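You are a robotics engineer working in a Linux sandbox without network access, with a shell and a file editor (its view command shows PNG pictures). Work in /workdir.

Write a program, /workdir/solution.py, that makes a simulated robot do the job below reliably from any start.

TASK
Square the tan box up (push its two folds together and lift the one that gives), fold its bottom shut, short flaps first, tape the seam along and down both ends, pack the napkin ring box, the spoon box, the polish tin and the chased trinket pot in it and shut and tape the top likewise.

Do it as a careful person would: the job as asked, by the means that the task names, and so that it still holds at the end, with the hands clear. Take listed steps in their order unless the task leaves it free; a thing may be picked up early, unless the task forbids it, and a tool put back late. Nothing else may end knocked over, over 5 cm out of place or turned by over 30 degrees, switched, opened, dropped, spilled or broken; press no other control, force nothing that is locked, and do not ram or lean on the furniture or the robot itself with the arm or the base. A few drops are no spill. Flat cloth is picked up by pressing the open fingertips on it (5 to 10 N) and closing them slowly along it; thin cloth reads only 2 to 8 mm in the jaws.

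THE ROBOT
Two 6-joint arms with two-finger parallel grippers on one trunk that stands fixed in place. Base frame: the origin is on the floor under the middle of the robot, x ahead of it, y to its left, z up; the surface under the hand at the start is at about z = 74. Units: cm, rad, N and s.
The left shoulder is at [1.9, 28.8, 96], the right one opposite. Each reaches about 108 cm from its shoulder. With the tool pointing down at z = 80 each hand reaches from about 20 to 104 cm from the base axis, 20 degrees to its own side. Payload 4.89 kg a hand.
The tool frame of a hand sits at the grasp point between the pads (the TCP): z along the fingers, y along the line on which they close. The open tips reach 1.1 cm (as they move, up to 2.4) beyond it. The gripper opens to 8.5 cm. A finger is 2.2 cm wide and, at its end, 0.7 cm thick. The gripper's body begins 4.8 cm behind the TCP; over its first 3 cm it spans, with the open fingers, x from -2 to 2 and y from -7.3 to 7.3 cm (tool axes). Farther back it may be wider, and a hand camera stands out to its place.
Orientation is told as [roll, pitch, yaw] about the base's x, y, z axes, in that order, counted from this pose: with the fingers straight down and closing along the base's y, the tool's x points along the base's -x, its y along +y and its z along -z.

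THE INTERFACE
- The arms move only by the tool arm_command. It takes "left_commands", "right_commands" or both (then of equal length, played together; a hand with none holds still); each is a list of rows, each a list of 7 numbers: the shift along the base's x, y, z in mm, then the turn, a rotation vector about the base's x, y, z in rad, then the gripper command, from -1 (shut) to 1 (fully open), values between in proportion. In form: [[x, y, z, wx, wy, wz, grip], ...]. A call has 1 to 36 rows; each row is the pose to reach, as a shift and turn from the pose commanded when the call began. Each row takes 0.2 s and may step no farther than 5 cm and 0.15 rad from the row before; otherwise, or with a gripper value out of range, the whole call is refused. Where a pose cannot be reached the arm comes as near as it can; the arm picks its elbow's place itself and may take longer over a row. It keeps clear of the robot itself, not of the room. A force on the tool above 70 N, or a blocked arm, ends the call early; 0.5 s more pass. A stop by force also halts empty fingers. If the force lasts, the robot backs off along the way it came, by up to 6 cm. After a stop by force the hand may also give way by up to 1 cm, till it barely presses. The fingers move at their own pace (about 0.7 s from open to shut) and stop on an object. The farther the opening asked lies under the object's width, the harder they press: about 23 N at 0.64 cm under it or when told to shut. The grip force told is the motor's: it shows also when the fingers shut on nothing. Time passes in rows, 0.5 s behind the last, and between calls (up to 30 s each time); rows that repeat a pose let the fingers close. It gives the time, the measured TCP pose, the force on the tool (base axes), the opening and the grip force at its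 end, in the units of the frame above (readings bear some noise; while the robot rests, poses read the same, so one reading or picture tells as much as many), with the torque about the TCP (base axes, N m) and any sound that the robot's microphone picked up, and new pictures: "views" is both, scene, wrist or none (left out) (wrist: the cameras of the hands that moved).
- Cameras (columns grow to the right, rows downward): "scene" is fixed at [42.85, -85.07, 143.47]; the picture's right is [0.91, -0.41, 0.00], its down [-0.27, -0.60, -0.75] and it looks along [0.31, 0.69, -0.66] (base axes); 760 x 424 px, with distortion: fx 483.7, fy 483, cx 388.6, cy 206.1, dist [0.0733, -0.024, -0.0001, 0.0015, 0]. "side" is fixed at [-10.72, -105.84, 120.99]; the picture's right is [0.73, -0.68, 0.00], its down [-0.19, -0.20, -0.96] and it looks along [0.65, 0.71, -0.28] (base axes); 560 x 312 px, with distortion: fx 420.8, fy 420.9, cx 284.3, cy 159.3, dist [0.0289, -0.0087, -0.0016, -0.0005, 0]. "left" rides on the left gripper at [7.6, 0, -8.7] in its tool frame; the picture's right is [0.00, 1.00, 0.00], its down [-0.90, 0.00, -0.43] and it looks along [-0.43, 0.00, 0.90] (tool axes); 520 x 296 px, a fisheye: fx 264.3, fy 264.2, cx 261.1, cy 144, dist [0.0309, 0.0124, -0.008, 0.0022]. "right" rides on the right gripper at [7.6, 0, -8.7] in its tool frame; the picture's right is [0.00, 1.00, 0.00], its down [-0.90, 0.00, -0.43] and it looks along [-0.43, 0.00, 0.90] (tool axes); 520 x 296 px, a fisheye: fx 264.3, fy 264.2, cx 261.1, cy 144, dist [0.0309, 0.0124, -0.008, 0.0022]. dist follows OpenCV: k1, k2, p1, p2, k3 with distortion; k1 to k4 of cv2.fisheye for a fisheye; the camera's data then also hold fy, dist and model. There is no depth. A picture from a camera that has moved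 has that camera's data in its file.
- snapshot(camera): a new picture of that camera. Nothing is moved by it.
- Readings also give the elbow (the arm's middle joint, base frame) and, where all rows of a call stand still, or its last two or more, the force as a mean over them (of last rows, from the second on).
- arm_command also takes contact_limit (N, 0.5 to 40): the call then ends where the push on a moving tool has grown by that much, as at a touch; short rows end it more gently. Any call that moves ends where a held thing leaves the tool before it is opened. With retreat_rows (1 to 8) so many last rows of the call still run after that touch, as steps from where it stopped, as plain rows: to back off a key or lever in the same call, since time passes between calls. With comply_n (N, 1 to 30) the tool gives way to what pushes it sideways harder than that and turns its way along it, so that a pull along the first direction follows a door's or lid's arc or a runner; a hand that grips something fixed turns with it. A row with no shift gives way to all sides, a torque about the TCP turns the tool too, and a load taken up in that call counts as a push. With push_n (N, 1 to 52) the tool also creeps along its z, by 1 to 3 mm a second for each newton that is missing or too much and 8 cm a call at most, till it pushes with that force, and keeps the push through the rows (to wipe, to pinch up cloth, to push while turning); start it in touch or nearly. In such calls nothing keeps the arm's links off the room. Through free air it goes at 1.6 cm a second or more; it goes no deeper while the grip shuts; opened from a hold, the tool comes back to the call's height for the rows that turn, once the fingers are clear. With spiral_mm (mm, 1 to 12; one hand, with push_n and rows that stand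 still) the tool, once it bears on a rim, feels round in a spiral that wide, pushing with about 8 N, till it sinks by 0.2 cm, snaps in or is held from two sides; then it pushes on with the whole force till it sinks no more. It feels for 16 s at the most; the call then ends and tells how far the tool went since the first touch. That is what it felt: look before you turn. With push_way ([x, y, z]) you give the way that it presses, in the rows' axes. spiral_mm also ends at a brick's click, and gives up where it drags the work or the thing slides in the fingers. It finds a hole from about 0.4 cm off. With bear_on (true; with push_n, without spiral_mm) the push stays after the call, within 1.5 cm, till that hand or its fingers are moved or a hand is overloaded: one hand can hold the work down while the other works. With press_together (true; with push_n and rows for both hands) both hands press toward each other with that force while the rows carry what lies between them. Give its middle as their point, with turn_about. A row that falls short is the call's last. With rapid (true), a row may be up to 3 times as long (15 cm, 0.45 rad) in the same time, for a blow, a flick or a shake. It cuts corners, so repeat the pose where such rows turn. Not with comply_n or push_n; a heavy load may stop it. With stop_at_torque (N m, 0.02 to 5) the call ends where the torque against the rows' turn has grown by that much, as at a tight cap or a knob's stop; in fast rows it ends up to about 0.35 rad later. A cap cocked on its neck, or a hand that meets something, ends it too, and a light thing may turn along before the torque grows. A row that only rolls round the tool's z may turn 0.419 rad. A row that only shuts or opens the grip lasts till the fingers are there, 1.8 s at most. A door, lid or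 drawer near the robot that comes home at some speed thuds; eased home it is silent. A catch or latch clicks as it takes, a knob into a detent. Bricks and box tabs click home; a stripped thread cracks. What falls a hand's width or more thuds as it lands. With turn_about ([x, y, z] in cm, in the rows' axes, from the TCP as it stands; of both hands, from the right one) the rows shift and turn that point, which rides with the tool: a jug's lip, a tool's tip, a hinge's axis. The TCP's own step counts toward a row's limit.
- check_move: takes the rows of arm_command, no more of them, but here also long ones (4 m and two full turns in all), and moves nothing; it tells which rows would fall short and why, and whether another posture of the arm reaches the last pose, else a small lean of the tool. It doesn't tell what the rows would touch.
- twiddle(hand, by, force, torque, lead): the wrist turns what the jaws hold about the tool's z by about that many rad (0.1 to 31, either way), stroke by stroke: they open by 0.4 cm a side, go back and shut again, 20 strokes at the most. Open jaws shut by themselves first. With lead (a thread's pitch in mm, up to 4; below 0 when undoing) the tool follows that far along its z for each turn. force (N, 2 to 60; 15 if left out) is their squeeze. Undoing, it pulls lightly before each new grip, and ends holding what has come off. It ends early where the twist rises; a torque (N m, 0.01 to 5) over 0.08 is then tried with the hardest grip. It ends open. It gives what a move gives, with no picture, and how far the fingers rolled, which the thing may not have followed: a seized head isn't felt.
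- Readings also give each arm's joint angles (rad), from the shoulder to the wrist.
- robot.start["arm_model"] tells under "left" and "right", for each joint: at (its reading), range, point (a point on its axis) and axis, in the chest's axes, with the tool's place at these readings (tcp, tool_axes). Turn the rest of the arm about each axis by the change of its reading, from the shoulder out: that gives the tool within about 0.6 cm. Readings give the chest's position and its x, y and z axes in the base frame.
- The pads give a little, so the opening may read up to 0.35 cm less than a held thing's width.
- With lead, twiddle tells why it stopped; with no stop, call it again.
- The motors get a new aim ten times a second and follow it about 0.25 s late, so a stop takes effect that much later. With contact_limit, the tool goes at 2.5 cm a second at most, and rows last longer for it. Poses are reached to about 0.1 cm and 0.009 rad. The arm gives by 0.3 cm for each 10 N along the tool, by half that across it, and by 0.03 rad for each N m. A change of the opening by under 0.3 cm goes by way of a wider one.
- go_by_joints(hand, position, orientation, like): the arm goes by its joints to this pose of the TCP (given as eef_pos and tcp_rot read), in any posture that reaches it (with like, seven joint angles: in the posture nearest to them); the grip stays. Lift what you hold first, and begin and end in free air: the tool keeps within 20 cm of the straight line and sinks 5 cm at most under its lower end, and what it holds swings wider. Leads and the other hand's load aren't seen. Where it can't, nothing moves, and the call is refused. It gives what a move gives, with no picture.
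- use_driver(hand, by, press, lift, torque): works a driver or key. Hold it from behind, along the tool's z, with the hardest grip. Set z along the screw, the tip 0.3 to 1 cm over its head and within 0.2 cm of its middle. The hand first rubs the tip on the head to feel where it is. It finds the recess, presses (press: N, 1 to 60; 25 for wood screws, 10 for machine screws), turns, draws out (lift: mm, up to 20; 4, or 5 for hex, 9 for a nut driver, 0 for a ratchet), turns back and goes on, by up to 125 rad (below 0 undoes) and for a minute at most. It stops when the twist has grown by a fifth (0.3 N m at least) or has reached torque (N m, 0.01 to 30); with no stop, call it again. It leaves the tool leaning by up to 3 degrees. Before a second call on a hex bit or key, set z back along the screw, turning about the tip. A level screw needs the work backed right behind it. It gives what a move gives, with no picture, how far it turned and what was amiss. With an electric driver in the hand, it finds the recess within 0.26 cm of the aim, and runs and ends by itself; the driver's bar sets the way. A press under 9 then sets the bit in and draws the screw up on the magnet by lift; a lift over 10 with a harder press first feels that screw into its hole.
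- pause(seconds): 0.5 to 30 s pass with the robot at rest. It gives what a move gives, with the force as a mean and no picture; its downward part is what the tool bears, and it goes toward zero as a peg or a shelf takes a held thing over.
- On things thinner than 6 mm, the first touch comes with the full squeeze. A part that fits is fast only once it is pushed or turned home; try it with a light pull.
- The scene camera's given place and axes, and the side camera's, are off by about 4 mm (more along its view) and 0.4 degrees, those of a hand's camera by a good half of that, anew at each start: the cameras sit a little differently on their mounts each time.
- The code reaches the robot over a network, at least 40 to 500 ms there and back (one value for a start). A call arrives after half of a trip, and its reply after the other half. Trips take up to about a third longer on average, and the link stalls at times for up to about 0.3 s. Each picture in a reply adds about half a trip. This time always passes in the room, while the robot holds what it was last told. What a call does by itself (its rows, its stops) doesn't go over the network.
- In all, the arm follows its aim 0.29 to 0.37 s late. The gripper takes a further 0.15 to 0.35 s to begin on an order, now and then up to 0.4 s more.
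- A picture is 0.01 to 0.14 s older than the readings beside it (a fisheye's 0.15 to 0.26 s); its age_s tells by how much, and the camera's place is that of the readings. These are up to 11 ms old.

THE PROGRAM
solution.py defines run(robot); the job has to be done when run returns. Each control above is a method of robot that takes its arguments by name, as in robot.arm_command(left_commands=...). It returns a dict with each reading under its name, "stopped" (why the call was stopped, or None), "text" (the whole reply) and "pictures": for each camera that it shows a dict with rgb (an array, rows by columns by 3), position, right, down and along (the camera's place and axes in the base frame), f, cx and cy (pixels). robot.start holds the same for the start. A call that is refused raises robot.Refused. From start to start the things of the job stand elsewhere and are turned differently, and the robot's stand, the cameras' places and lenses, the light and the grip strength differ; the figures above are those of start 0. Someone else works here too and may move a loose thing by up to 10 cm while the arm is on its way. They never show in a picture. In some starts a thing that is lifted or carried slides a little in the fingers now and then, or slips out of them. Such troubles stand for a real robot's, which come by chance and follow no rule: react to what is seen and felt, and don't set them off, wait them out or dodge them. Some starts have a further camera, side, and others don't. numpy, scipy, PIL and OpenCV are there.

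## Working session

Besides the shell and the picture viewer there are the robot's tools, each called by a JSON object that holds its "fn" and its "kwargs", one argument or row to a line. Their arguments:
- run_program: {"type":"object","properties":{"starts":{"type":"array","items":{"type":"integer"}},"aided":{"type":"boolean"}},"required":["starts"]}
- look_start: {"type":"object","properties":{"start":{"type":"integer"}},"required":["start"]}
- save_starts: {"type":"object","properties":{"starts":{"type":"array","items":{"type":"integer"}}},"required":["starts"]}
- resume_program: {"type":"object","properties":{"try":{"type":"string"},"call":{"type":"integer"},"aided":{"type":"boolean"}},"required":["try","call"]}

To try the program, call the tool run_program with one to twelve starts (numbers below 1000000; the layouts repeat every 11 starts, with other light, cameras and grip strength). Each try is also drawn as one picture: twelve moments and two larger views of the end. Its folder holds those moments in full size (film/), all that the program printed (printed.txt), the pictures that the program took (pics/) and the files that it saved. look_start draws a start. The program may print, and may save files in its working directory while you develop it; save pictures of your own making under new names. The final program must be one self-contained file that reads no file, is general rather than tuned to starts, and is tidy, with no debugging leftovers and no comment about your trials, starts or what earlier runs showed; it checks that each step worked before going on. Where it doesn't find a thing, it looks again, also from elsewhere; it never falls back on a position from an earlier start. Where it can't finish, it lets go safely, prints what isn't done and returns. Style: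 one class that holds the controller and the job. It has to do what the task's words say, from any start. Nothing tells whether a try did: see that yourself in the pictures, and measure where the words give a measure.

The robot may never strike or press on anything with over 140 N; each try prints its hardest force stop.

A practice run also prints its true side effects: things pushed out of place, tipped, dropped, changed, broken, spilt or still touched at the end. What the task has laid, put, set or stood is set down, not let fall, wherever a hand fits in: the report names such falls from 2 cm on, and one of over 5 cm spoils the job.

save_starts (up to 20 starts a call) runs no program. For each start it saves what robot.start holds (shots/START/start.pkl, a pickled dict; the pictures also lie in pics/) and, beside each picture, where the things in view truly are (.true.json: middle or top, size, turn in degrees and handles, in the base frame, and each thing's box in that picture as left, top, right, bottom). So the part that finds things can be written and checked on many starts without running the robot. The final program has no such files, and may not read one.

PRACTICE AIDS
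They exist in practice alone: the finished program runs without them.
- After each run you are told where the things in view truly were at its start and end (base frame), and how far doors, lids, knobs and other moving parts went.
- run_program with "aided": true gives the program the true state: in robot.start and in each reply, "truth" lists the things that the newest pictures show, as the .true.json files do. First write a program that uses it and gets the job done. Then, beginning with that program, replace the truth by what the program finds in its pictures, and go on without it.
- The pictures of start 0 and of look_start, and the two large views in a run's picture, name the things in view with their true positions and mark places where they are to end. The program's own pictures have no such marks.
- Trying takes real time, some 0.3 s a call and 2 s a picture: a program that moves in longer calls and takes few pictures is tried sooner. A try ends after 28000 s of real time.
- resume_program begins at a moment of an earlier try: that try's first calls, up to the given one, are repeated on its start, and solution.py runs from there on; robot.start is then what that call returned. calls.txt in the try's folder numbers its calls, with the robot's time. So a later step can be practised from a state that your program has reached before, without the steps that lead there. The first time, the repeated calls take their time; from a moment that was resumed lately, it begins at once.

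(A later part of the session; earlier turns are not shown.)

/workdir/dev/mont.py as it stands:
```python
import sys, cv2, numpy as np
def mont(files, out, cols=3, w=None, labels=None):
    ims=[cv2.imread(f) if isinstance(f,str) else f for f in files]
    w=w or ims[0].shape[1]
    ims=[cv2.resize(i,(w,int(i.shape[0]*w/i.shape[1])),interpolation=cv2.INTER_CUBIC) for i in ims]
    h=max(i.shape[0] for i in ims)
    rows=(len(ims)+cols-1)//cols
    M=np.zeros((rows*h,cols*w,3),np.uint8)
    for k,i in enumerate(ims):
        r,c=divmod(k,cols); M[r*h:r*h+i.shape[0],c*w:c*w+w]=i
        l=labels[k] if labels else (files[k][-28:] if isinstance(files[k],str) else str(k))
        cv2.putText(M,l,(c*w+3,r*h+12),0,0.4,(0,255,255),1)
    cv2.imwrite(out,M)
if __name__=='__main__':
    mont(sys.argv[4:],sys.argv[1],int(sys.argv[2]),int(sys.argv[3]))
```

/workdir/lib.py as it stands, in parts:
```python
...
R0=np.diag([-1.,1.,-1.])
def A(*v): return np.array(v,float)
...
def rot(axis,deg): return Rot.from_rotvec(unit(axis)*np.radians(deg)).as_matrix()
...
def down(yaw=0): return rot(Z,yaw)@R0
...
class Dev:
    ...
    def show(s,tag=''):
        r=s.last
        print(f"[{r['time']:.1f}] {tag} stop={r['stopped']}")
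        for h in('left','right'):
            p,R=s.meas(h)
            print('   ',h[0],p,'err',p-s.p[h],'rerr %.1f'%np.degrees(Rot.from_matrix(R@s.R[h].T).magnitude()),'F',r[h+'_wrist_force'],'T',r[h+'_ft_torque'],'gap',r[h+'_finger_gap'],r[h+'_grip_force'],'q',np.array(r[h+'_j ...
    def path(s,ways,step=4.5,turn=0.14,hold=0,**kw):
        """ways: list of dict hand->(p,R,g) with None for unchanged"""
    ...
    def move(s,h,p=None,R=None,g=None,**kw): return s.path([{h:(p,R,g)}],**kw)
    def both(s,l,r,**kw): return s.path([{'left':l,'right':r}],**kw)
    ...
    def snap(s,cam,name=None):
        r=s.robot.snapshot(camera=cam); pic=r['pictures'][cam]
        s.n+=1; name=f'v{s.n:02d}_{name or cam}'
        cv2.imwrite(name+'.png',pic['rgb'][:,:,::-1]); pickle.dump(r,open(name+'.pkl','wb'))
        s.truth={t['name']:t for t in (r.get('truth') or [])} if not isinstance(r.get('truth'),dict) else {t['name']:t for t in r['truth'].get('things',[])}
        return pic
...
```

{"fn": "run_program", "kwargs": {
  "starts": [7],
  "aided": true
}}

```text
start 7: the program ran to its end; ended at 27 s after 18 calls; force stops 0; side effects: none; picture: runs/002_start7/film.png
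truly, at the start (base frame, cm): tan box middle [76.5, -2.5, 74.2], turned -90.0 degrees; napkin ring box middle [79.1, 32.4, 76.2], turned 133.0 degrees; tan box inside top [71.5, -2.5, 81.8], turned -90.0 degrees; spoon box middle [65.6, 31.2, 75.3], turned 130.0 degrees; polish tin middle [75.6, 16.8, 75.5], turned 123.0 degrees; chased trinket pot middle [95.1, 10.9, 75.9], turned -151.0 degrees; tan box right bottom flap middle [67.5, -21.0, 74.4], turned to -0.0 degrees (shut 90.0, open 0.0); tan box back bottom flap middle [67.1, -17.5, 75.1], turned to 0.0 degrees (shut 90.0, open 0.0); tan box right wall middle [76.5, -21.0, 74.4], turned to 2.0 degrees (shut 90.0, open 0.0); tan box back wall middle [76.5, -17.5, 75.1], turned to 178.0 degrees (shut 90.0, open 0.0); tan box right top flap middle [85.5, -21.0, 74.4], turned to -0.0 degrees (shut 90.0, open 0.0); blue tape gun middle [78.9, -43.6, 76.9], turned 10.0 degrees; tan box back top flap middle [85.9, -17.5, 75.1], turned to 0.0 degrees (shut 90.0, open 0.0); tan box front bottom flap middle [67.1, -2.5, 74.2], turned to 0.0 degrees (shut 90.0, open 0.0); tan box left bottom flap middle [67.5, 1.0, 74.8], turned to 0.0 degrees (shut 90.0, open 0.0); tan box left wall middle [76.5, 1.0, 74.8], turned to 2.0 degrees (shut 90.0, open 0.0)
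truly, at the end (base frame, cm): tan box middle [76.5, -2.5, 74.2], turned -90.0 degrees; napkin ring box middle [79.1, 32.4, 76.2], turned 133.0 degrees; tan box inside top [71.5, -2.5, 81.8], turned -90.0 degrees; spoon box middle [65.6, 31.2, 75.3], turned 130.0 degrees; polish tin middle [75.6, 16.8, 75.5], turned 123.0 degrees; chased trinket pot middle [95.1, 10.9, 75.9], turned -151.0 degrees; blue tape gun middle [78.9, -43.6, 76.9], turned 10.0 degrees; tan box right wall middle [76.5, -21.0, 74.4], turned to 2.0 degrees (shut 90.0, open 0.0); tan box right bottom flap middle [67.5, -21.0, 74.4], turned to -0.0 degrees (shut 90.0, open 0.0); tan box right top flap middle [85.5, -21.0, 74.4], turned to -0.0 degrees (shut 90.0, open 0.0); tan box back wall middle [76.5, -17.5, 75.1], turned to 178.0 degrees (shut 90.0, open 0.0); tan box back bottom flap middle [67.1, -17.5, 75.1], turned to 0.0 degrees (shut 90.0, open 0.0); tan box back top flap middle [85.9, -17.5, 75.1], turned to 0.0 degrees (shut 90.0, open 0.0); tan box front bottom flap middle [67.1, -2.5, 74.2], turned to 0.0 degrees (shut 90.0, open 0.0); tan box front top flap middle [85.9, -2.5, 74.2], turned to 0.0 degrees (shut 90.0, open 0.0)
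truly, parts that move: tan box right bottom flap turns from 90 (shut) to 0 (open) degrees: -0 at the start, -0 to -0 on the way, -0 at the end; tan box back bottom flap turns from 90 (shut) to 0 (open) degrees: 0 at the start, 0 to 0 on the way, 0 at the end; tan box right wall turns from 90 (shut) to 0 (open) degrees: 2 at the start, 2 to 2 on the way, 2 at the end; tan box back wall turns from 90 (shut) to 0 (open) degrees: 178 at the start, 178 to 178 on the way, 178 at the end; tan box right top flap turns from 90 (shut) to 0 (open) degrees: -0 at the start, -0 to -0 on the way, -0 at the end; tan box back top flap turns from 90 (shut) to 0 (open) degrees: 0 at the start, 0 to 0 on the way, 0 at the end; tan box front bottom flap turns from 90 (shut) to 0 (open) degrees: 0 at the start, 0 to 0 on the way, 0 at the end; tan box left bottom flap turns from 90 (shut) to 0 (open) degrees: 0 at the start, 0 to 0 on the way, 0 at the end
[74.0, 76.6]}, 'polish tin': {'name': 'polish tin', 'centre': [75.6, 16.8, 75.5], 'size': [5.4, 5.4, 3.0], 'yaw': 123.0, 'tilt': 0, 'foot_top_z': [74.0, 77.0]}, 'chased trinket pot': {'name': 'chased trinket pot', 'centre': [95.1, 10.9, 75.9], 'size': [5.4, 5.4, 3.8], 'yaw': -151.0, 'tilt': 0, 'foot_top_z': [74.0, 77.8]}, 'blue tape gun': {'name': 'blue tape gun', 'centre': [78.9, -43.6, 76.9], 'size': [30.7, 12.5, 5.8], 'yaw': 10.0, 'tilt': 0, 'foot_top_z': [74.0, 79.8], 'handles': [[70.0, -46.9, 76.9]]}}
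[ 86.28 -16.   100.52]
[26.2]  stop=None
    l [ 51.51  33.57 107.24] err [0. 0. 0.] rerr 0.0 F [-0.6, 0.8, 0.2] T [0.01, 0.03, 0.03] gap 8.52 0.0 q [-0.11 -0.1   0.    1.85  1.75  1.57 -0.11]
    r [ 74.72 -45.23  81.27] err [-11.56 -29.23 -19.25] rerr 171.5 F [0.4, -0.1, 0.2] T [0.02, 0.03, 0.01] gap 8.52 0.2 q [-0.23  0.86  0.    1.14  1.6   1.6   3.06]
{'napkin ring box': {'name': 'napkin ring box', 'centre': [79.1, 32.4, 76.2], 'size': [10.0, 4.8, 4.4], 'yaw': 133.0, 'tilt': 0, 'foot_top_z': [74.0, 78.4]}, 'spoon box': {'name': 'spoon box', 'centre': [65.6, 31.2, 75.3], 'size': [12.5, 4.4, 2.6], 'yaw': 130.0, 'tilt': 0, 'foot_top_z': [74.0, 76.6]}, 'polish tin': {'name': 'polish tin', 'centre': [75.6, 16.8, 75.5], 'size': [5.4, 5.4, 3.0], 'yaw': 123.0, 'tilt': 0, 'foot_top_z': [74.0, 77.0]}, 'chased trinket pot': {'name': 'chased trinket pot', 'centre': [95.1, 10.9, 75.9], 'size': [5.4, 5.4, 3.8], 'yaw': -151.0, 'tilt': 0, 'foot_top_z': [74.0, 77.8]}, 'blue tape gun': {'name': 'blue tape gun', 'centre': [78.9, -43.6, 76.9], 'size': [30.7, 12.5, 5.8], 'yaw': 10.0, 'tilt': 0, 'foot_top_z': [74.0, 79.8], 'handles': [[70.0, -46.9, 76.9]]}}
time: 26.2
left_eef_pos: [51.51, 33.57, 107.24]
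left_tcp_rot: [0.0, 0.0, 0.0]
left_wrist_force: [-0.6, 0.8, 0.2]
left_mean force: [-0.06, -0.03, -0.02]
left_ft_torque: [0.01, 0.03, 0.03]
left_finger_gap: 8.52
left_grip_force: 0.0
left_joint angles: [-0.11, -0.101, 0.0, 1.848, 1.747, 1.571, -0.11]
left_elbow: [1.9, 40.81, 138.18]
right_eef_pos: [74.72, -45.23, 81.27]
right_tcp_rot: [-0.009, -0.401, 2.997]
right_wrist_force: [0.4, -0.1, 0.2]
right_mean force: [0.31, -0.2, -0.23]
right_ft_torque: [0.02, 0.03, 0.01]
right_finger_gap: 8.52
right_grip_force: 0.2
right_joint angles: [-0.234, 0.859, 0.0, 1.14, 1.599, 1.597, 3.06]
right_elbow: [37.48, -49.2, 123.68]
right joints allow a turn about the tool's z of: [0.0, -6.109]
chest position: [0.01, 0.02, 95.99]
chest axes: [[1.0, 0.0, 0.0], [0.0, 1.0, 0.0], [0.0, 0.0, 1.0]]
```

```bash
cd /workdir; ls -R runs | head -60; cut -c1-300 runs/002_start7/printed.txt | head -50; cat runs/002_start7/calls.txt
```

```text
runs:
002_start7

runs/002_start7:
calls.txt
film
film.png
pics
printed.txt
solution.py
v01_right.pkl
v01_right.png
v02_right.pkl
v02_right.png
v03_right.pkl
v03_right.png
v04_right.pkl
v04_right.png
v05_right.pkl
v05_right.png
v06_right.pkl
v06_right.png

runs/002_start7/film:
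00_0s.png
01_0s.png
02_6s.png
03_6s.png
04_12s.png
05_12s.png
06_18s.png
07_18s.png
08_23s.png
09_23s.png
10_27s.png
11_27s.png

runs/002_start7/pics:
000_left.json
000_left.png
000_right.json
000_right.png
000_scene.json
000_scene.png
000_side.json
000_side.png
003_right.json
003_right.png
007_right.json
007_right.png
010_right.json
010_right.png
015_right.json
015_right.png
019_right.json
019_right.png
022_right.json
022_right.png
/workdir/runs/002_start7 ['.link', 'solution.py', 'printed.txt', 'pics'] solution.py
<class 'list'> [{'name': 'tan box', 'centre': [76.5, -2.5, 74.2], 'size': [22.0, 11.1, 0.4], 'yaw': -90.0, 'tilt': 0, 'foot_top_z': [74.0, 74.3]}, {'name': 'napkin ring box', 'centre': [79.1, 32.4, 76.2], 'size': [10.0, 4.8, 4.4], 'yaw': 133.0, 'tilt': 0, 'foot_top_z': [74.0, 78.4]}, {'name': 'tan b
['Refused', 'start']
[ 82.08 -43.84  93.87]
[3.4]  stop=None
    l [ 51.51  33.57 107.24] err [0. 0. 0.] rerr 0.0 F [0.3, 0.6, -2.1] T [0.0, 0.05, 0.0] gap 8.52 0.1 q [-0.11 -0.1   0.    1.85  1.75  1.57 -0.11]
    r [ 82.01 -43.88  93.73] err [-0.07 -0.04 -0.14] rerr 0.2 F [1.3, -0.2, -0.3] T [-0.01, 0.03, -0.01] gap 8.52 0.0 q [-0.18  1.08  0.    0.4   1.03  1.64 -0.17]
{'napkin ring box': {'name': 'napkin ring box', 'centre': [79.1, 32.4, 76.2], 'size': [10.0, 4.8, 4.4], 'yaw': 133.0, 'tilt': 0, 'foot_top_z': [74.0, 78.4]}, 'spoon box': {'name': 'spoon box', 'centre': [65.6, 31.2, 75.3], 'size': [12.5, 4.4, 2.6], 'yaw': 130.0, 'tilt': 0, 'foot_top_z': [74.0, 76.6]
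[ 91.12 -42.    85.88]
[6.5]  stop=None
    l [ 51.5   33.58 107.24] err [-0.01  0.01  0.  ] rerr 0.0 F [0.5, 0.2, 0.0] T [0.02, 0.04, -0.02] gap 8.52 0.1 q [-0.11 -0.1   0.    1.85  1.75  1.57 -0.11]
    r [ 83.59 -43.66  84.27] err [-7.53 -1.66 -1.61] rerr 0.8 F [-1.3, 0.9, 1.1] T [-0.06, 0.0, -0.01] gap 8.52 0.0 q [-0.17  1.16  0.    0.48  1.19  1.63 -0.16]
{'napkin ring box': {'name': 'napkin ring box', 'centre': [79.1, 32.4, 76.2], 'size': [10.0, 4.8, 4.4], 'yaw': 133.0, 'tilt': 0, 'foot_top_z': [74.0, 78.4]}, 'spoon box': {'name': 'spoon box', 'centre': [65.6, 31.2, 75.3], 'size': [12.5, 4.4, 2.6], 'yaw': 130.0, 'tilt': 0, 'foot_top_z': [74.0, 76.6]
[ 78.21 -42.    85.24]
[11.2]  stop=None
    l [ 51.51  33.57 107.24] err [0. 0. 0.] rerr 0.0 F [0.5, -0.1, -0.5] T [0.02, 0.02, 0.02] gap 8.52 0.0 q [-0.11 -0.1   0.    1.85  1.75  1.57 -0.11]
    r [ 70.6  -43.41  83.45] err [-7.61 -1.41 -1.79] rerr 0.7 F [-1.0, 0.5, 0.4] T [-0.05, 0.01, 0.01] gap 8.52 0.1 q [-0.21  0.71  0.    1.36  1.72  1.63 -0.2 ]
{'napkin ring box': {'name': 'napkin ring box', 'centre': [79.1, 32.4, 76.2], 'size': [10.0, 4.8, 4.4], 'yaw': 133.0, 'tilt': 0, 'foot_top_z': [74.0, 78.4]}, 'spoon box': {'name': 'spoon box', 'centre': [65.6, 31.2, 75.3], 'size': [12.5, 4.4, 2.6], 'yaw': 130.0, 'tilt': 0, 'foot_top_z': [74.0, 76.6]
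[ 82.   -36.4   86.98]
[17.6]  stop=None
    l [ 51.51  33.58 107.24] err [0.   0.01 0.  ] rerr 0.0 F [-1.1, -0.3, 0.7] T [0.01, -0.02, -0.01] gap 8.52 0.2 q [-0.11 -0.1   0.    1.85  1.75  1.57 -0.11]
    r [ 74.34 -37.99  85.42] err [-7.66 -1.59 -1.56] rerr 0.7 F [0.3, 0.7, -0.1] T [0.01, 0.0, -0.01] gap 8.52 0.0 q [0.   0.65 0.   1.52 2.18 1.97 1.56]
{'napkin ring box': {'name': 'napkin ring box', 'centre': [79.1, 32.4, 76.2], 'size': [10.0, 4.8, 4.4], 'yaw': 133.0, 'tilt': 0, 'foot_top_z': [74.0, 78.4]}, 'spoon box': {'name': 'spoon box', 'centre': [65.6, 31.2, 75.3], 'size': [12.5, 4.4, 2.6], 'yaw': 130.0, 'tilt': 0, 'foot_top_z': [74.0, 76.6]
[ 82.   -49.6   86.98]
[23.2]  stop=None
    l [ 51.51  33.57 107.23] err [ 0.    0.   -0.01] rerr 0.0 F [0.7, 0.2, 0.4] T [0.03, 0.0, 0.01] gap 8.52 0.1 q [-0.11 -0.1   0.    1.85  1.75  1.57 -0.11]
    r [ 74.8  -45.36  81.18] err [-7.2   4.24 -5.8 ] rerr 81.5 F [0.1, 0.2, -0.2] T [-0.01, 0.05, 0.02] gap 8.52 0.1 q [-0.23  0.86  0.    1.13  1.59  1.61  3.06]
{'napkin ring box': {'name': 'napkin ring box', 'centre': [79.1, 32.4, 76.2], 'size': [10.0, 4.8, 4.4], 'yaw': 133.0, 'tilt': 0, 'foot_top_z': [74.0, 78.4]}, 'spoon box': {'name': 'spoon box', 'centre': [65.6, 31.2, 75.3], 'size': [12.5, 4.4, 2.6], 'yaw': 130.0, 'tilt': 0, 'foot_top_z': [74.0, 76.6]
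[ 86.28 -16.   100.52]
[26.2]  stop=None
    l [ 51.51  33.57 107.24] err [0. 0. 0.] rerr 0.0 F [-0.6, 0.8, 0.2] T [0.01, 0.03, 0.03] gap 8.52 0.0 q [-0.11 -0.1   0.    1.85  1.75  1.57 -0.11]
    r [ 74.72 -45.23  81.27] err [-11.56 -29.23 -19.25] rerr 171.5 F [0.4, -0.1, 0.2] T [0.02, 0.03, 0.01] gap 8.52 0.2 q [-0.23  0.86  0.    1.14  1.6   1.6   3.06]
{'napkin ring box': {'name': 'napkin ring box', 'centre': [79.1, 32.4, 76.2], 'size': [10.0, 4.8, 4.4], 'yaw': 133.0, 'tilt': 0, 'foot_top_z': [74.0, 78.4]}, 'spoon box': {'name': 'spoon box', 'centre': [65.6, 31.2, 75.3], 'size': [12.5, 4.4, 2.6], 'yaw': 130.0, 'tilt': 0, 'foot_top_z': [74.0, 76.6]
time: 26.2
left_eef_pos: [51.51, 33.57, 107.24]
left_tcp_rot: [0.0, 0.0, 0.0]
left_wrist_force: [-0.6, 0.8, 0.2]
left_mean force: [-0.06, -0.03, -0.02]
left_ft_torque: [0.01, 0.03, 0.03]
left_finger_gap: 8.52
left_grip_force: 0.0
left_joint angles: [-0.11, -0.101, 0.0, 1.848, 1.747, 1.571, -0.11]
left_elbow: [1.9, 40.81, 138.18]
right_eef_pos: [74.72, -45.23, 81.27]
right_tcp_rot: [-0.009, -0.401, 2.997]
right_wrist_force: [0.4, -0.1, 0.2]
right_mean force: [0.31, -0.2, -0.23]
right_ft_torque: [0.02, 0.03, 0.01]
right_finger_gap: 8.52
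right_grip_force: 0.2
1 2.3 s arm_command
2 3.4 s arm_command
3 3.6 s snapshot
4 5.0 s arm_command
5 6.5 s arm_command
6 6.7 s snapshot
7 9.5 s arm_command
8 11.2 s arm_command
9 11.5 s snapshot
10 16.0 s arm_command
11 17.6 s arm_command
12 17.9 s snapshot
13 21.7 s arm_command
14 23.2 s arm_command
15 23.6 s snapshot
16 25.1 s arm_command
17 26.2 s arm_command
18 26.4 s snapshot
```

View /workdir/runs/002_start7/film.png

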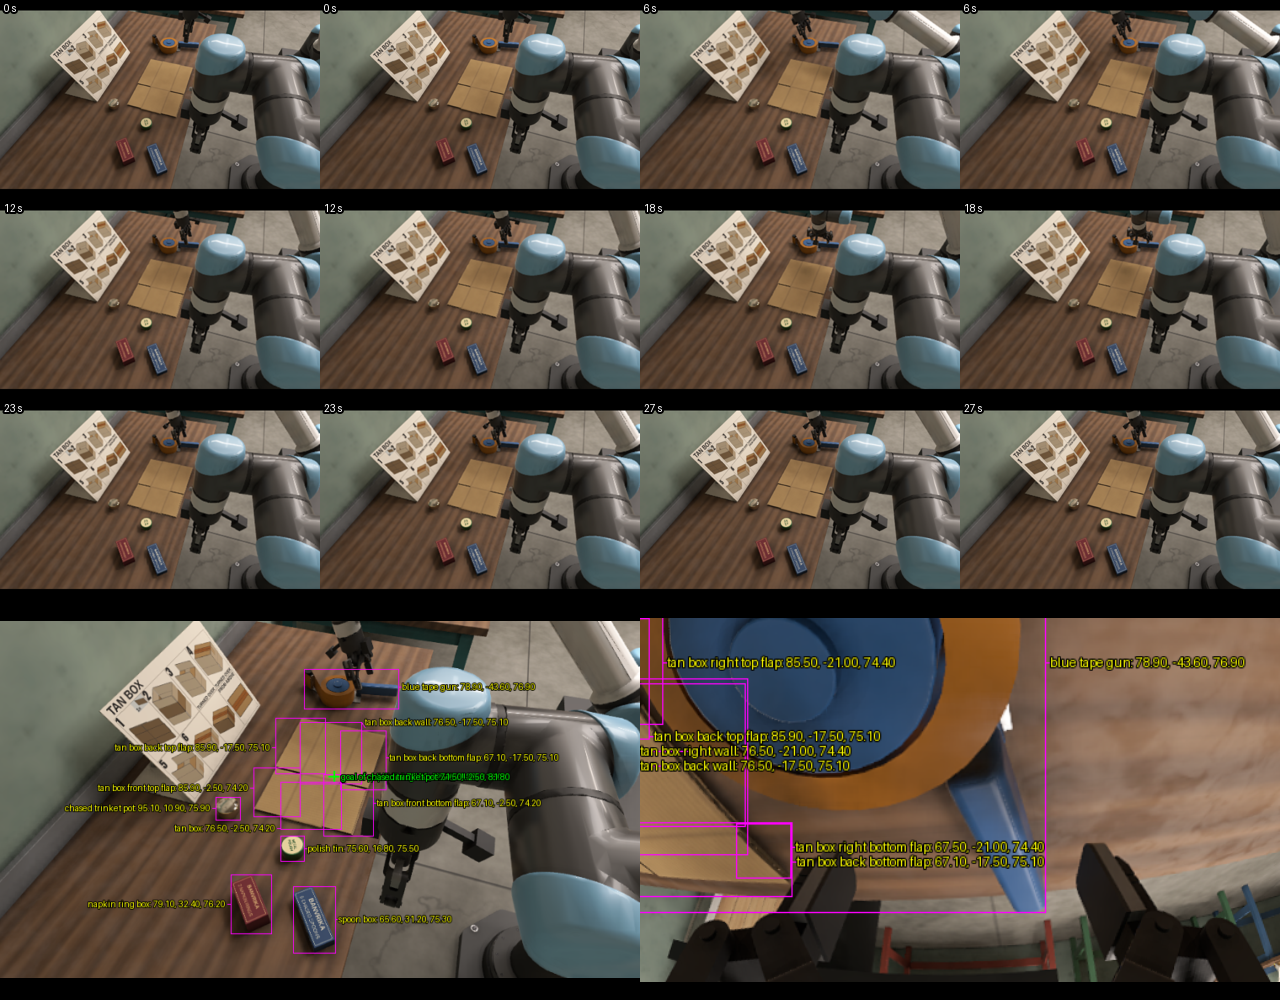

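```bash
cd /workdir; python3 dev/mont.py dev/m.png 2 900 runs/002_start7/v0[1-4]*.png; python3 - <<'E'
import cv2,sys
sys.path.insert(0,'dev')
from mont import mont
L=[]
for s,c,(x,y,w) in [(2,'scene',(455,60,150)),(6,'scene',(220,90,150)),(5,'scene',(205,310,150)),(1,'scene',(400,0,150)),(7,'scene',(340,30,150)),(0,'scene',(595,310,150))]:
    L.append(cv2.imread(f'shots/{s}/{c}.png')[y:y+110,x:x+w])
mont(L,'dev/m2.png',3,600)
mont([f'shots/{s}/side.png' for s in (2,6,7,10,12,13,14,16)],'dev/m1.png',2,900)
E
```

```text
(no output)
```

View /workdir/dev/m.png

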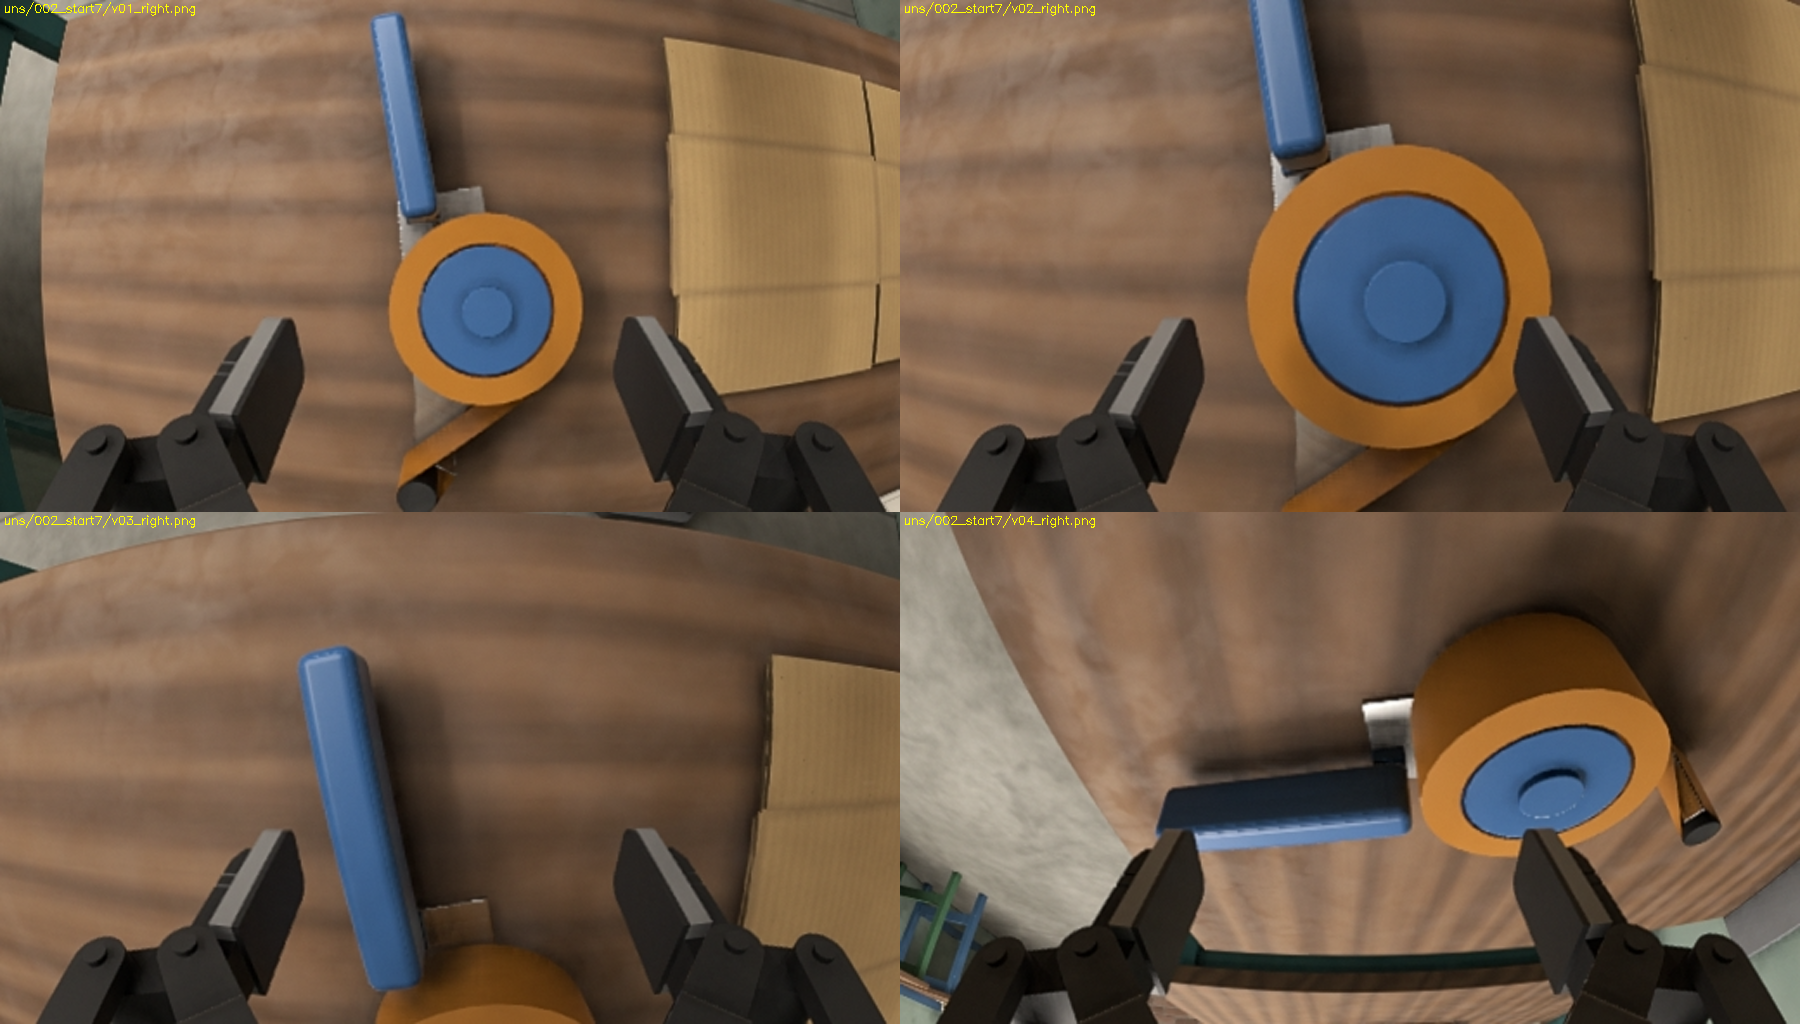

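View /workdir/dev/m2.png

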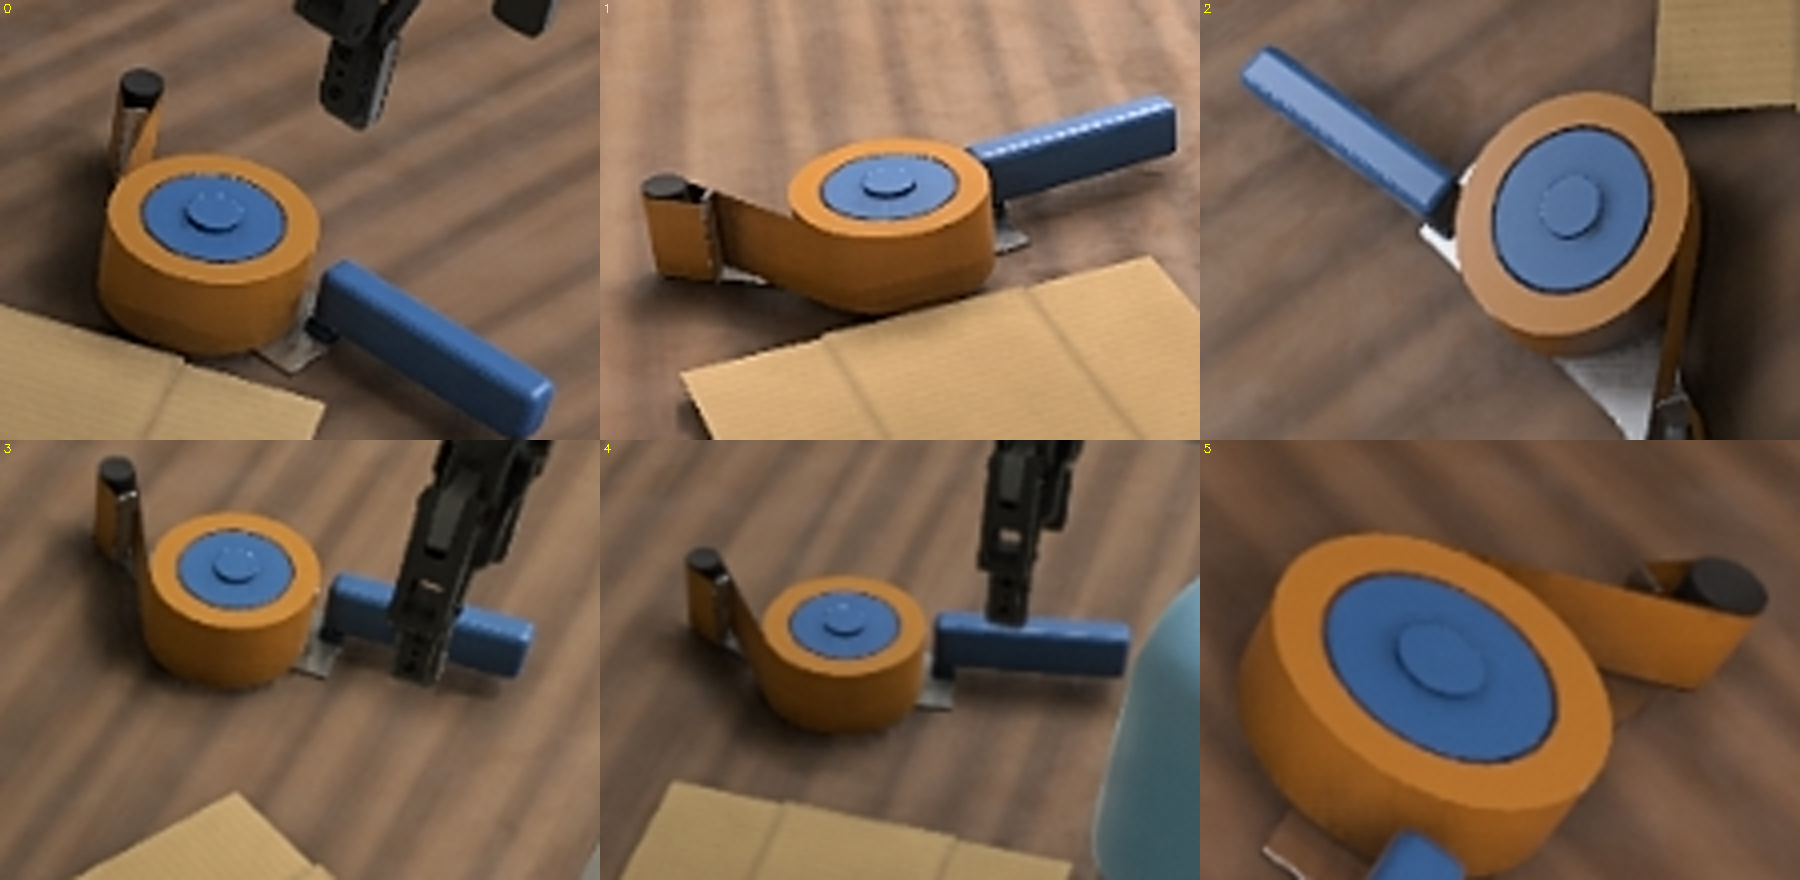

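View /workdir/dev/m1.png

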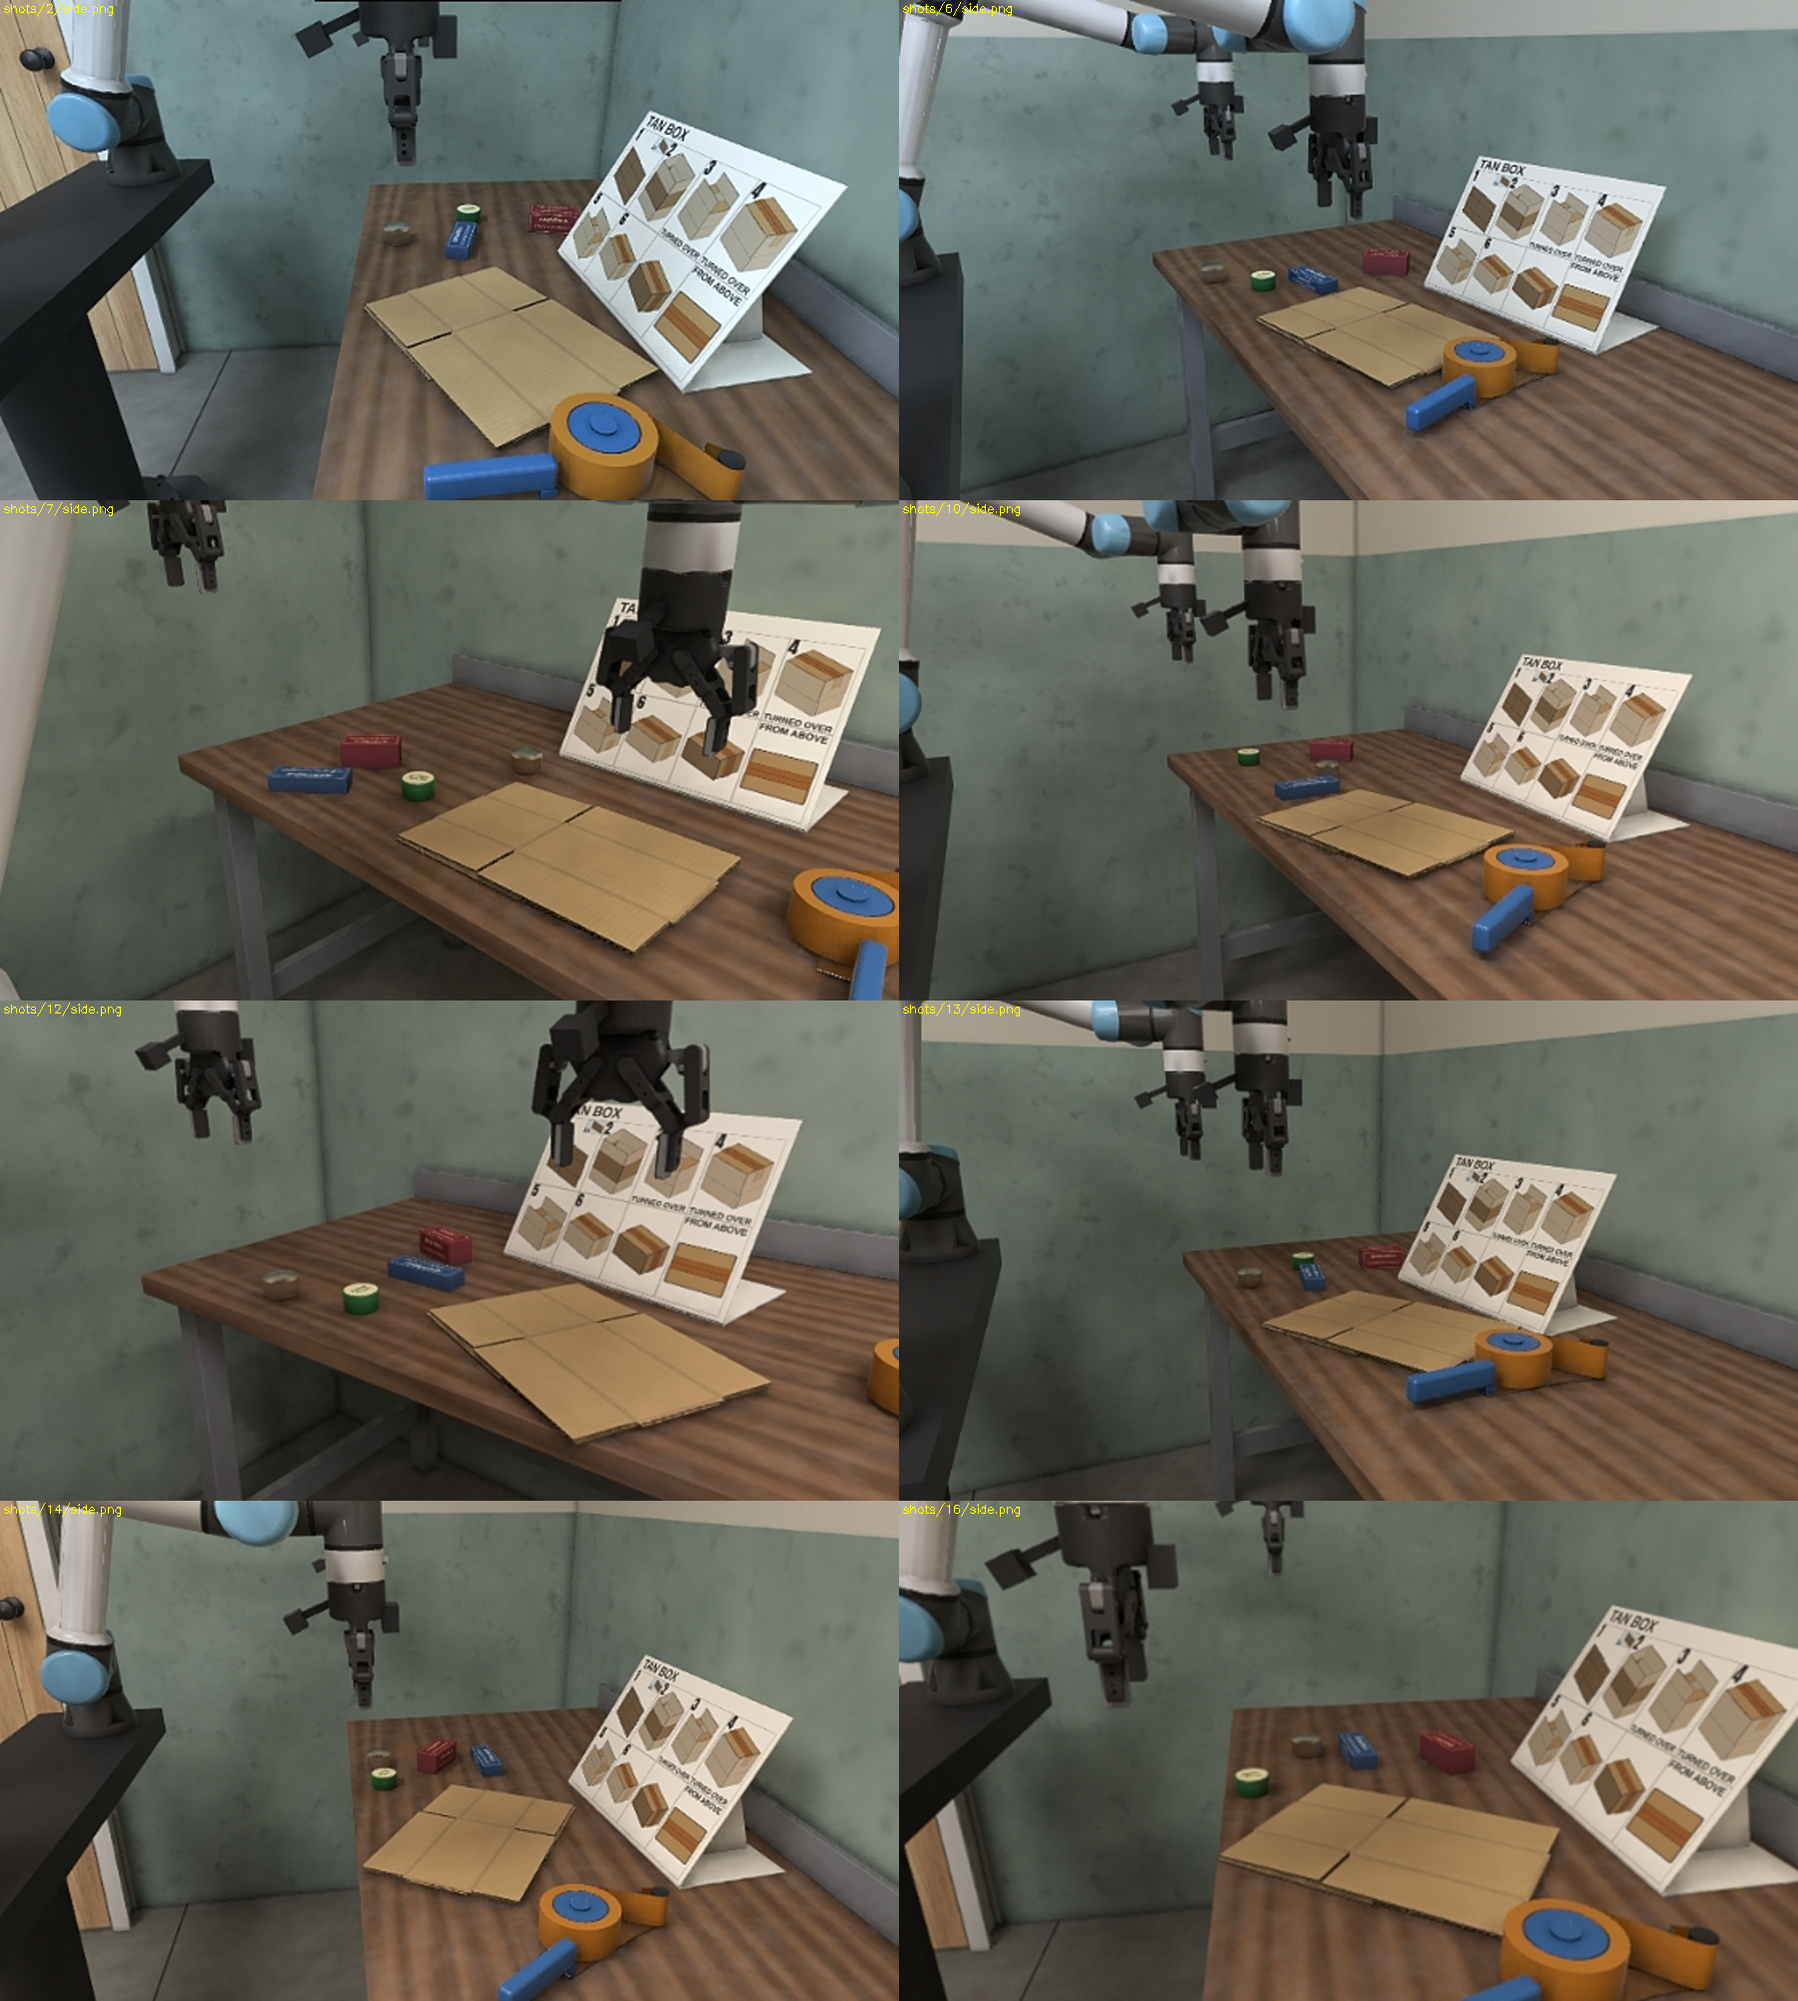

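```bash
cd /workdir; cat >> lib.py <<'E'
MIR=np.diag([1.,-1.,1.])
def ik(h,p,R,flip=False,full=False):
    p=np.asarray(p,float)
    if h=='left': p=MIR@p; R=MIR@R@MIR
    t=R[:,2]; B=A(6,-42,96); w=p-24.2*t-B
    r=np.hypot(w[0],w[1])
    if r<13.5: return None
    q0=np.arctan2(w[1],w[0])-np.arcsin(13.4/r)
    e=A(np.cos(q0),np.sin(q0),0); n=A(-e[1],e[0],0)
    q5=np.arccos(np.clip(t@n,-1,1))*(-1 if flip else 1)
    t0=(t-n*np.cos(q5))/np.sin(q5)
    phi=np.arctan2(-t0@e,-t0[2]); l=np.cos(phi)*e-np.sin(phi)*Z
    a,b=(w-10*l)@e,(w-10*l)[2]
    c=(a*a+b*b-42.5**2-39.2**2)/(2*42.5*39.2)
    if abs(c)>1: return None
    q3=np.arccos(c); q1=np.arctan2(a,b)-np.arctan2(39.2*np.sin(q3),42.5+39.2*np.cos(q3))
    q4=(q1+q3-phi+1.335)%(2*np.pi)-1.335
    q6=np.arctan2(R[:,1]@l,-R[:,0]@l)
    q=A(q0,q1,0,q3,q4,q5,q6)
    if not full: return q
    el=B+42.5*(np.sin(q1)*e+np.cos(q1)*Z); W=B+w
    pts=dict(sh=B+13.8*n,el1=el+13.8*n,el=el+.7*n,w1=W-10*l-12.7*n,w2=W-10*l,w3=W)
    if h=='left': pts={k:MIR@v for k,v in pts.items()}
    return q,pts
def project(pic,P):
    P=np.asarray(P,float); d=P-np.asarray(pic['position'])
    x,y,z=d@np.asarray(pic['right']),d@np.asarray(pic['down']),d@np.asarray(pic['along'])
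    k=pic['dist']
    if pic['model']=='fisheye':
        r=np.hypot(x,y)+1e-12; th=np.arctan2(r,z); t2=th*th
        s=th*(1+t2*(k[0]+t2*(k[1]+t2*(k[2]+t2*k[3]))))/r; u,v=x*s,y*s
    else:
        x,y=x/z,y/z; r2=x*x+y*y; s=1+r2*(k[0]+r2*(k[1]+r2*k[4]))
        u=x*s+2*k[2]*x*y+k[3]*(r2+2*x*x); v=y*s+k[2]*(r2+2*y*y)+2*k[3]*x*y
    return np.stack([pic['f']*u+pic['cx'],pic['fy']*v+pic['cy']],-1)
def ray(pic,uv):
    K=np.array([[pic['f'],0,pic['cx']],[0,pic['fy'],pic['cy']],[0,0,1.]]); uv=np.asarray(uv,float).reshape(-1,1,2)
    n=(cv2.fisheye.undistortPoints if pic['model']=='fisheye' else cv2.undistortPoints)(uv,K,np.asarray(pic['dist'],float)).reshape(-1,2)
    d=n[:,:1]*pic['right']+n[:,1:]*pic['down']+pic['along']
    return d/np.linalg.norm(d,axis=1,keepdims=True)
def ortho(pic,o,a,b,na,nb):
    i,j=np.meshgrid(np.arange(na),np.arange(nb))
    uv=project(pic,np.asarray(o)+i[...,None]*np.asarray(a)+j[...,None]*np.asarray(b)).astype(np.float32)
    return cv2.remap(pic['rgb'],uv[...,0],uv[...,1],cv2.INTER_CUBIC)
def tr(d):
    T=d.truth
    print('   TRUTH',{k:(v['centre'],v['yaw'],v['tilt']) for k,v in T.items() if k in('tan box','blue tape gun')},{k[8:].replace(' flap','').replace('bottom','B').replace('top','T'):v['now'] for k,v in T.items() if 'now' in v})
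E
python3 - <<'E'
from lib import *
for s in (0,3):
    r=pickle.load(open(f'shots/{s}/start.pkl','rb'))
    for h in('left','right'): print(ik(h,r[h+'_eef_pos'],R0),r[h+'_joint angles'])
for k in range(1,6):
    r=pickle.load(open(f'runs/002_start7/v0{k}_right.pkl','rb'));h='right'
    print(ik(h,r[h+'_eef_pos'],Rot.from_euler('xyz',r[h+'_tcp_rot']).as_matrix()@R0),r[h+'_joint angles'])
# top-down maps of all layouts
import sys; sys.path.insert(0,'dev')
from mont import mont
L=[]
for s in (11,1,13,3,4,5,6,7,19,9,10):
    r=pickle.load(open(f'shots/{s}/start.pkl','rb'))
    im=ortho(r['pictures']['scene'],A(130,60,74),-Y/5,-X/5,760,420)[:,:,::-1].copy()
    for x in range(50,131,10): cv2.line(im,(0,(130-x)*5),(760,(130-x)*5),(255,255,255) if x==100 else (120,120,120),1)
    for y in range(-90,61,10): cv2.line(im,((60-y)*5,0),((60-y)*5,420),(255,255,255) if y==0 else (120,120,120),1)
    L.append(im)
mont(L,'dev/m.png',3,660)
E
cat > solution.py <<'E'
import sys
sys.path.insert(0,'/workdir')
from lib import *
def run(robot):
    t0=time.time()
    d=Dev(robot)
    d.move('right',A(88,-12,100),rot(Y,-35)@R0); d.show(); d.snap('right')
    d.move('right',A(80,-40,100),R0)
    d.move('right',A(95,-44,83),R0); d.show(); d.snap('right')
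    d.move('right',A(91,-47,83),down(-90)); d.show(); d.snap('right')
    d.move('right',A(91,-40,83),down(-90)); d.show(); d.snap('right')
    d.move('right',A(91,-40,90),down(0))
    d.move('right',A(91,-47,83),down(90)); d.show(); d.snap('right')
    d.move('right',A(80,-54,83),down(90)); d.show(); d.snap('right')
    # squaring
    RL=rot(X,-30)@down(-90); RR=down(90)
    d.both((A(76.5,11,90),RL,6),(A(76.5,-31.5,90),RR,6)); d.show()
    d.both((A(76.5,11,77.5),RL,6),(A(76.5,-31.5,77.5),RR,6)); d.show()
    d.move('left',A(76.5,11,74),contact_limit=4,step=.3); d.show(); print(d.last['text'])
    d.move('right',A(76.5,-31.5,74),contact_limit=4,step=.3); d.show()
    d.snap('side'); d.snap('left'); d.snap('right'); tr(d)
    print(time.time()-t0)
E
```

```text
[0.3  0.47 0.   1.41 1.88 1.57 0.3 ] [0.298, 0.469, 0.0, 1.412, 1.881, 1.571, 0.298]
[-0.08  0.25  0.    1.64  1.89  1.57 -0.08] [-0.084, 0.251, 0.0, 1.639, 1.89, 1.571, -0.084]
[0.09 0.28 0.   1.55 1.83 1.57 0.09] [0.084, 0.276, 0.0, 1.555, 1.829, 1.571, 0.084]
[0.02 0.05 0.   1.7  1.75 1.57 0.02] [0.024, 0.049, 0.0, 1.7, 1.749, 1.571, 0.024]
Traceback (most recent call last):
  File "<stdin>", line 7, in <module>
KeyError: 'right_eef_pos'
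```

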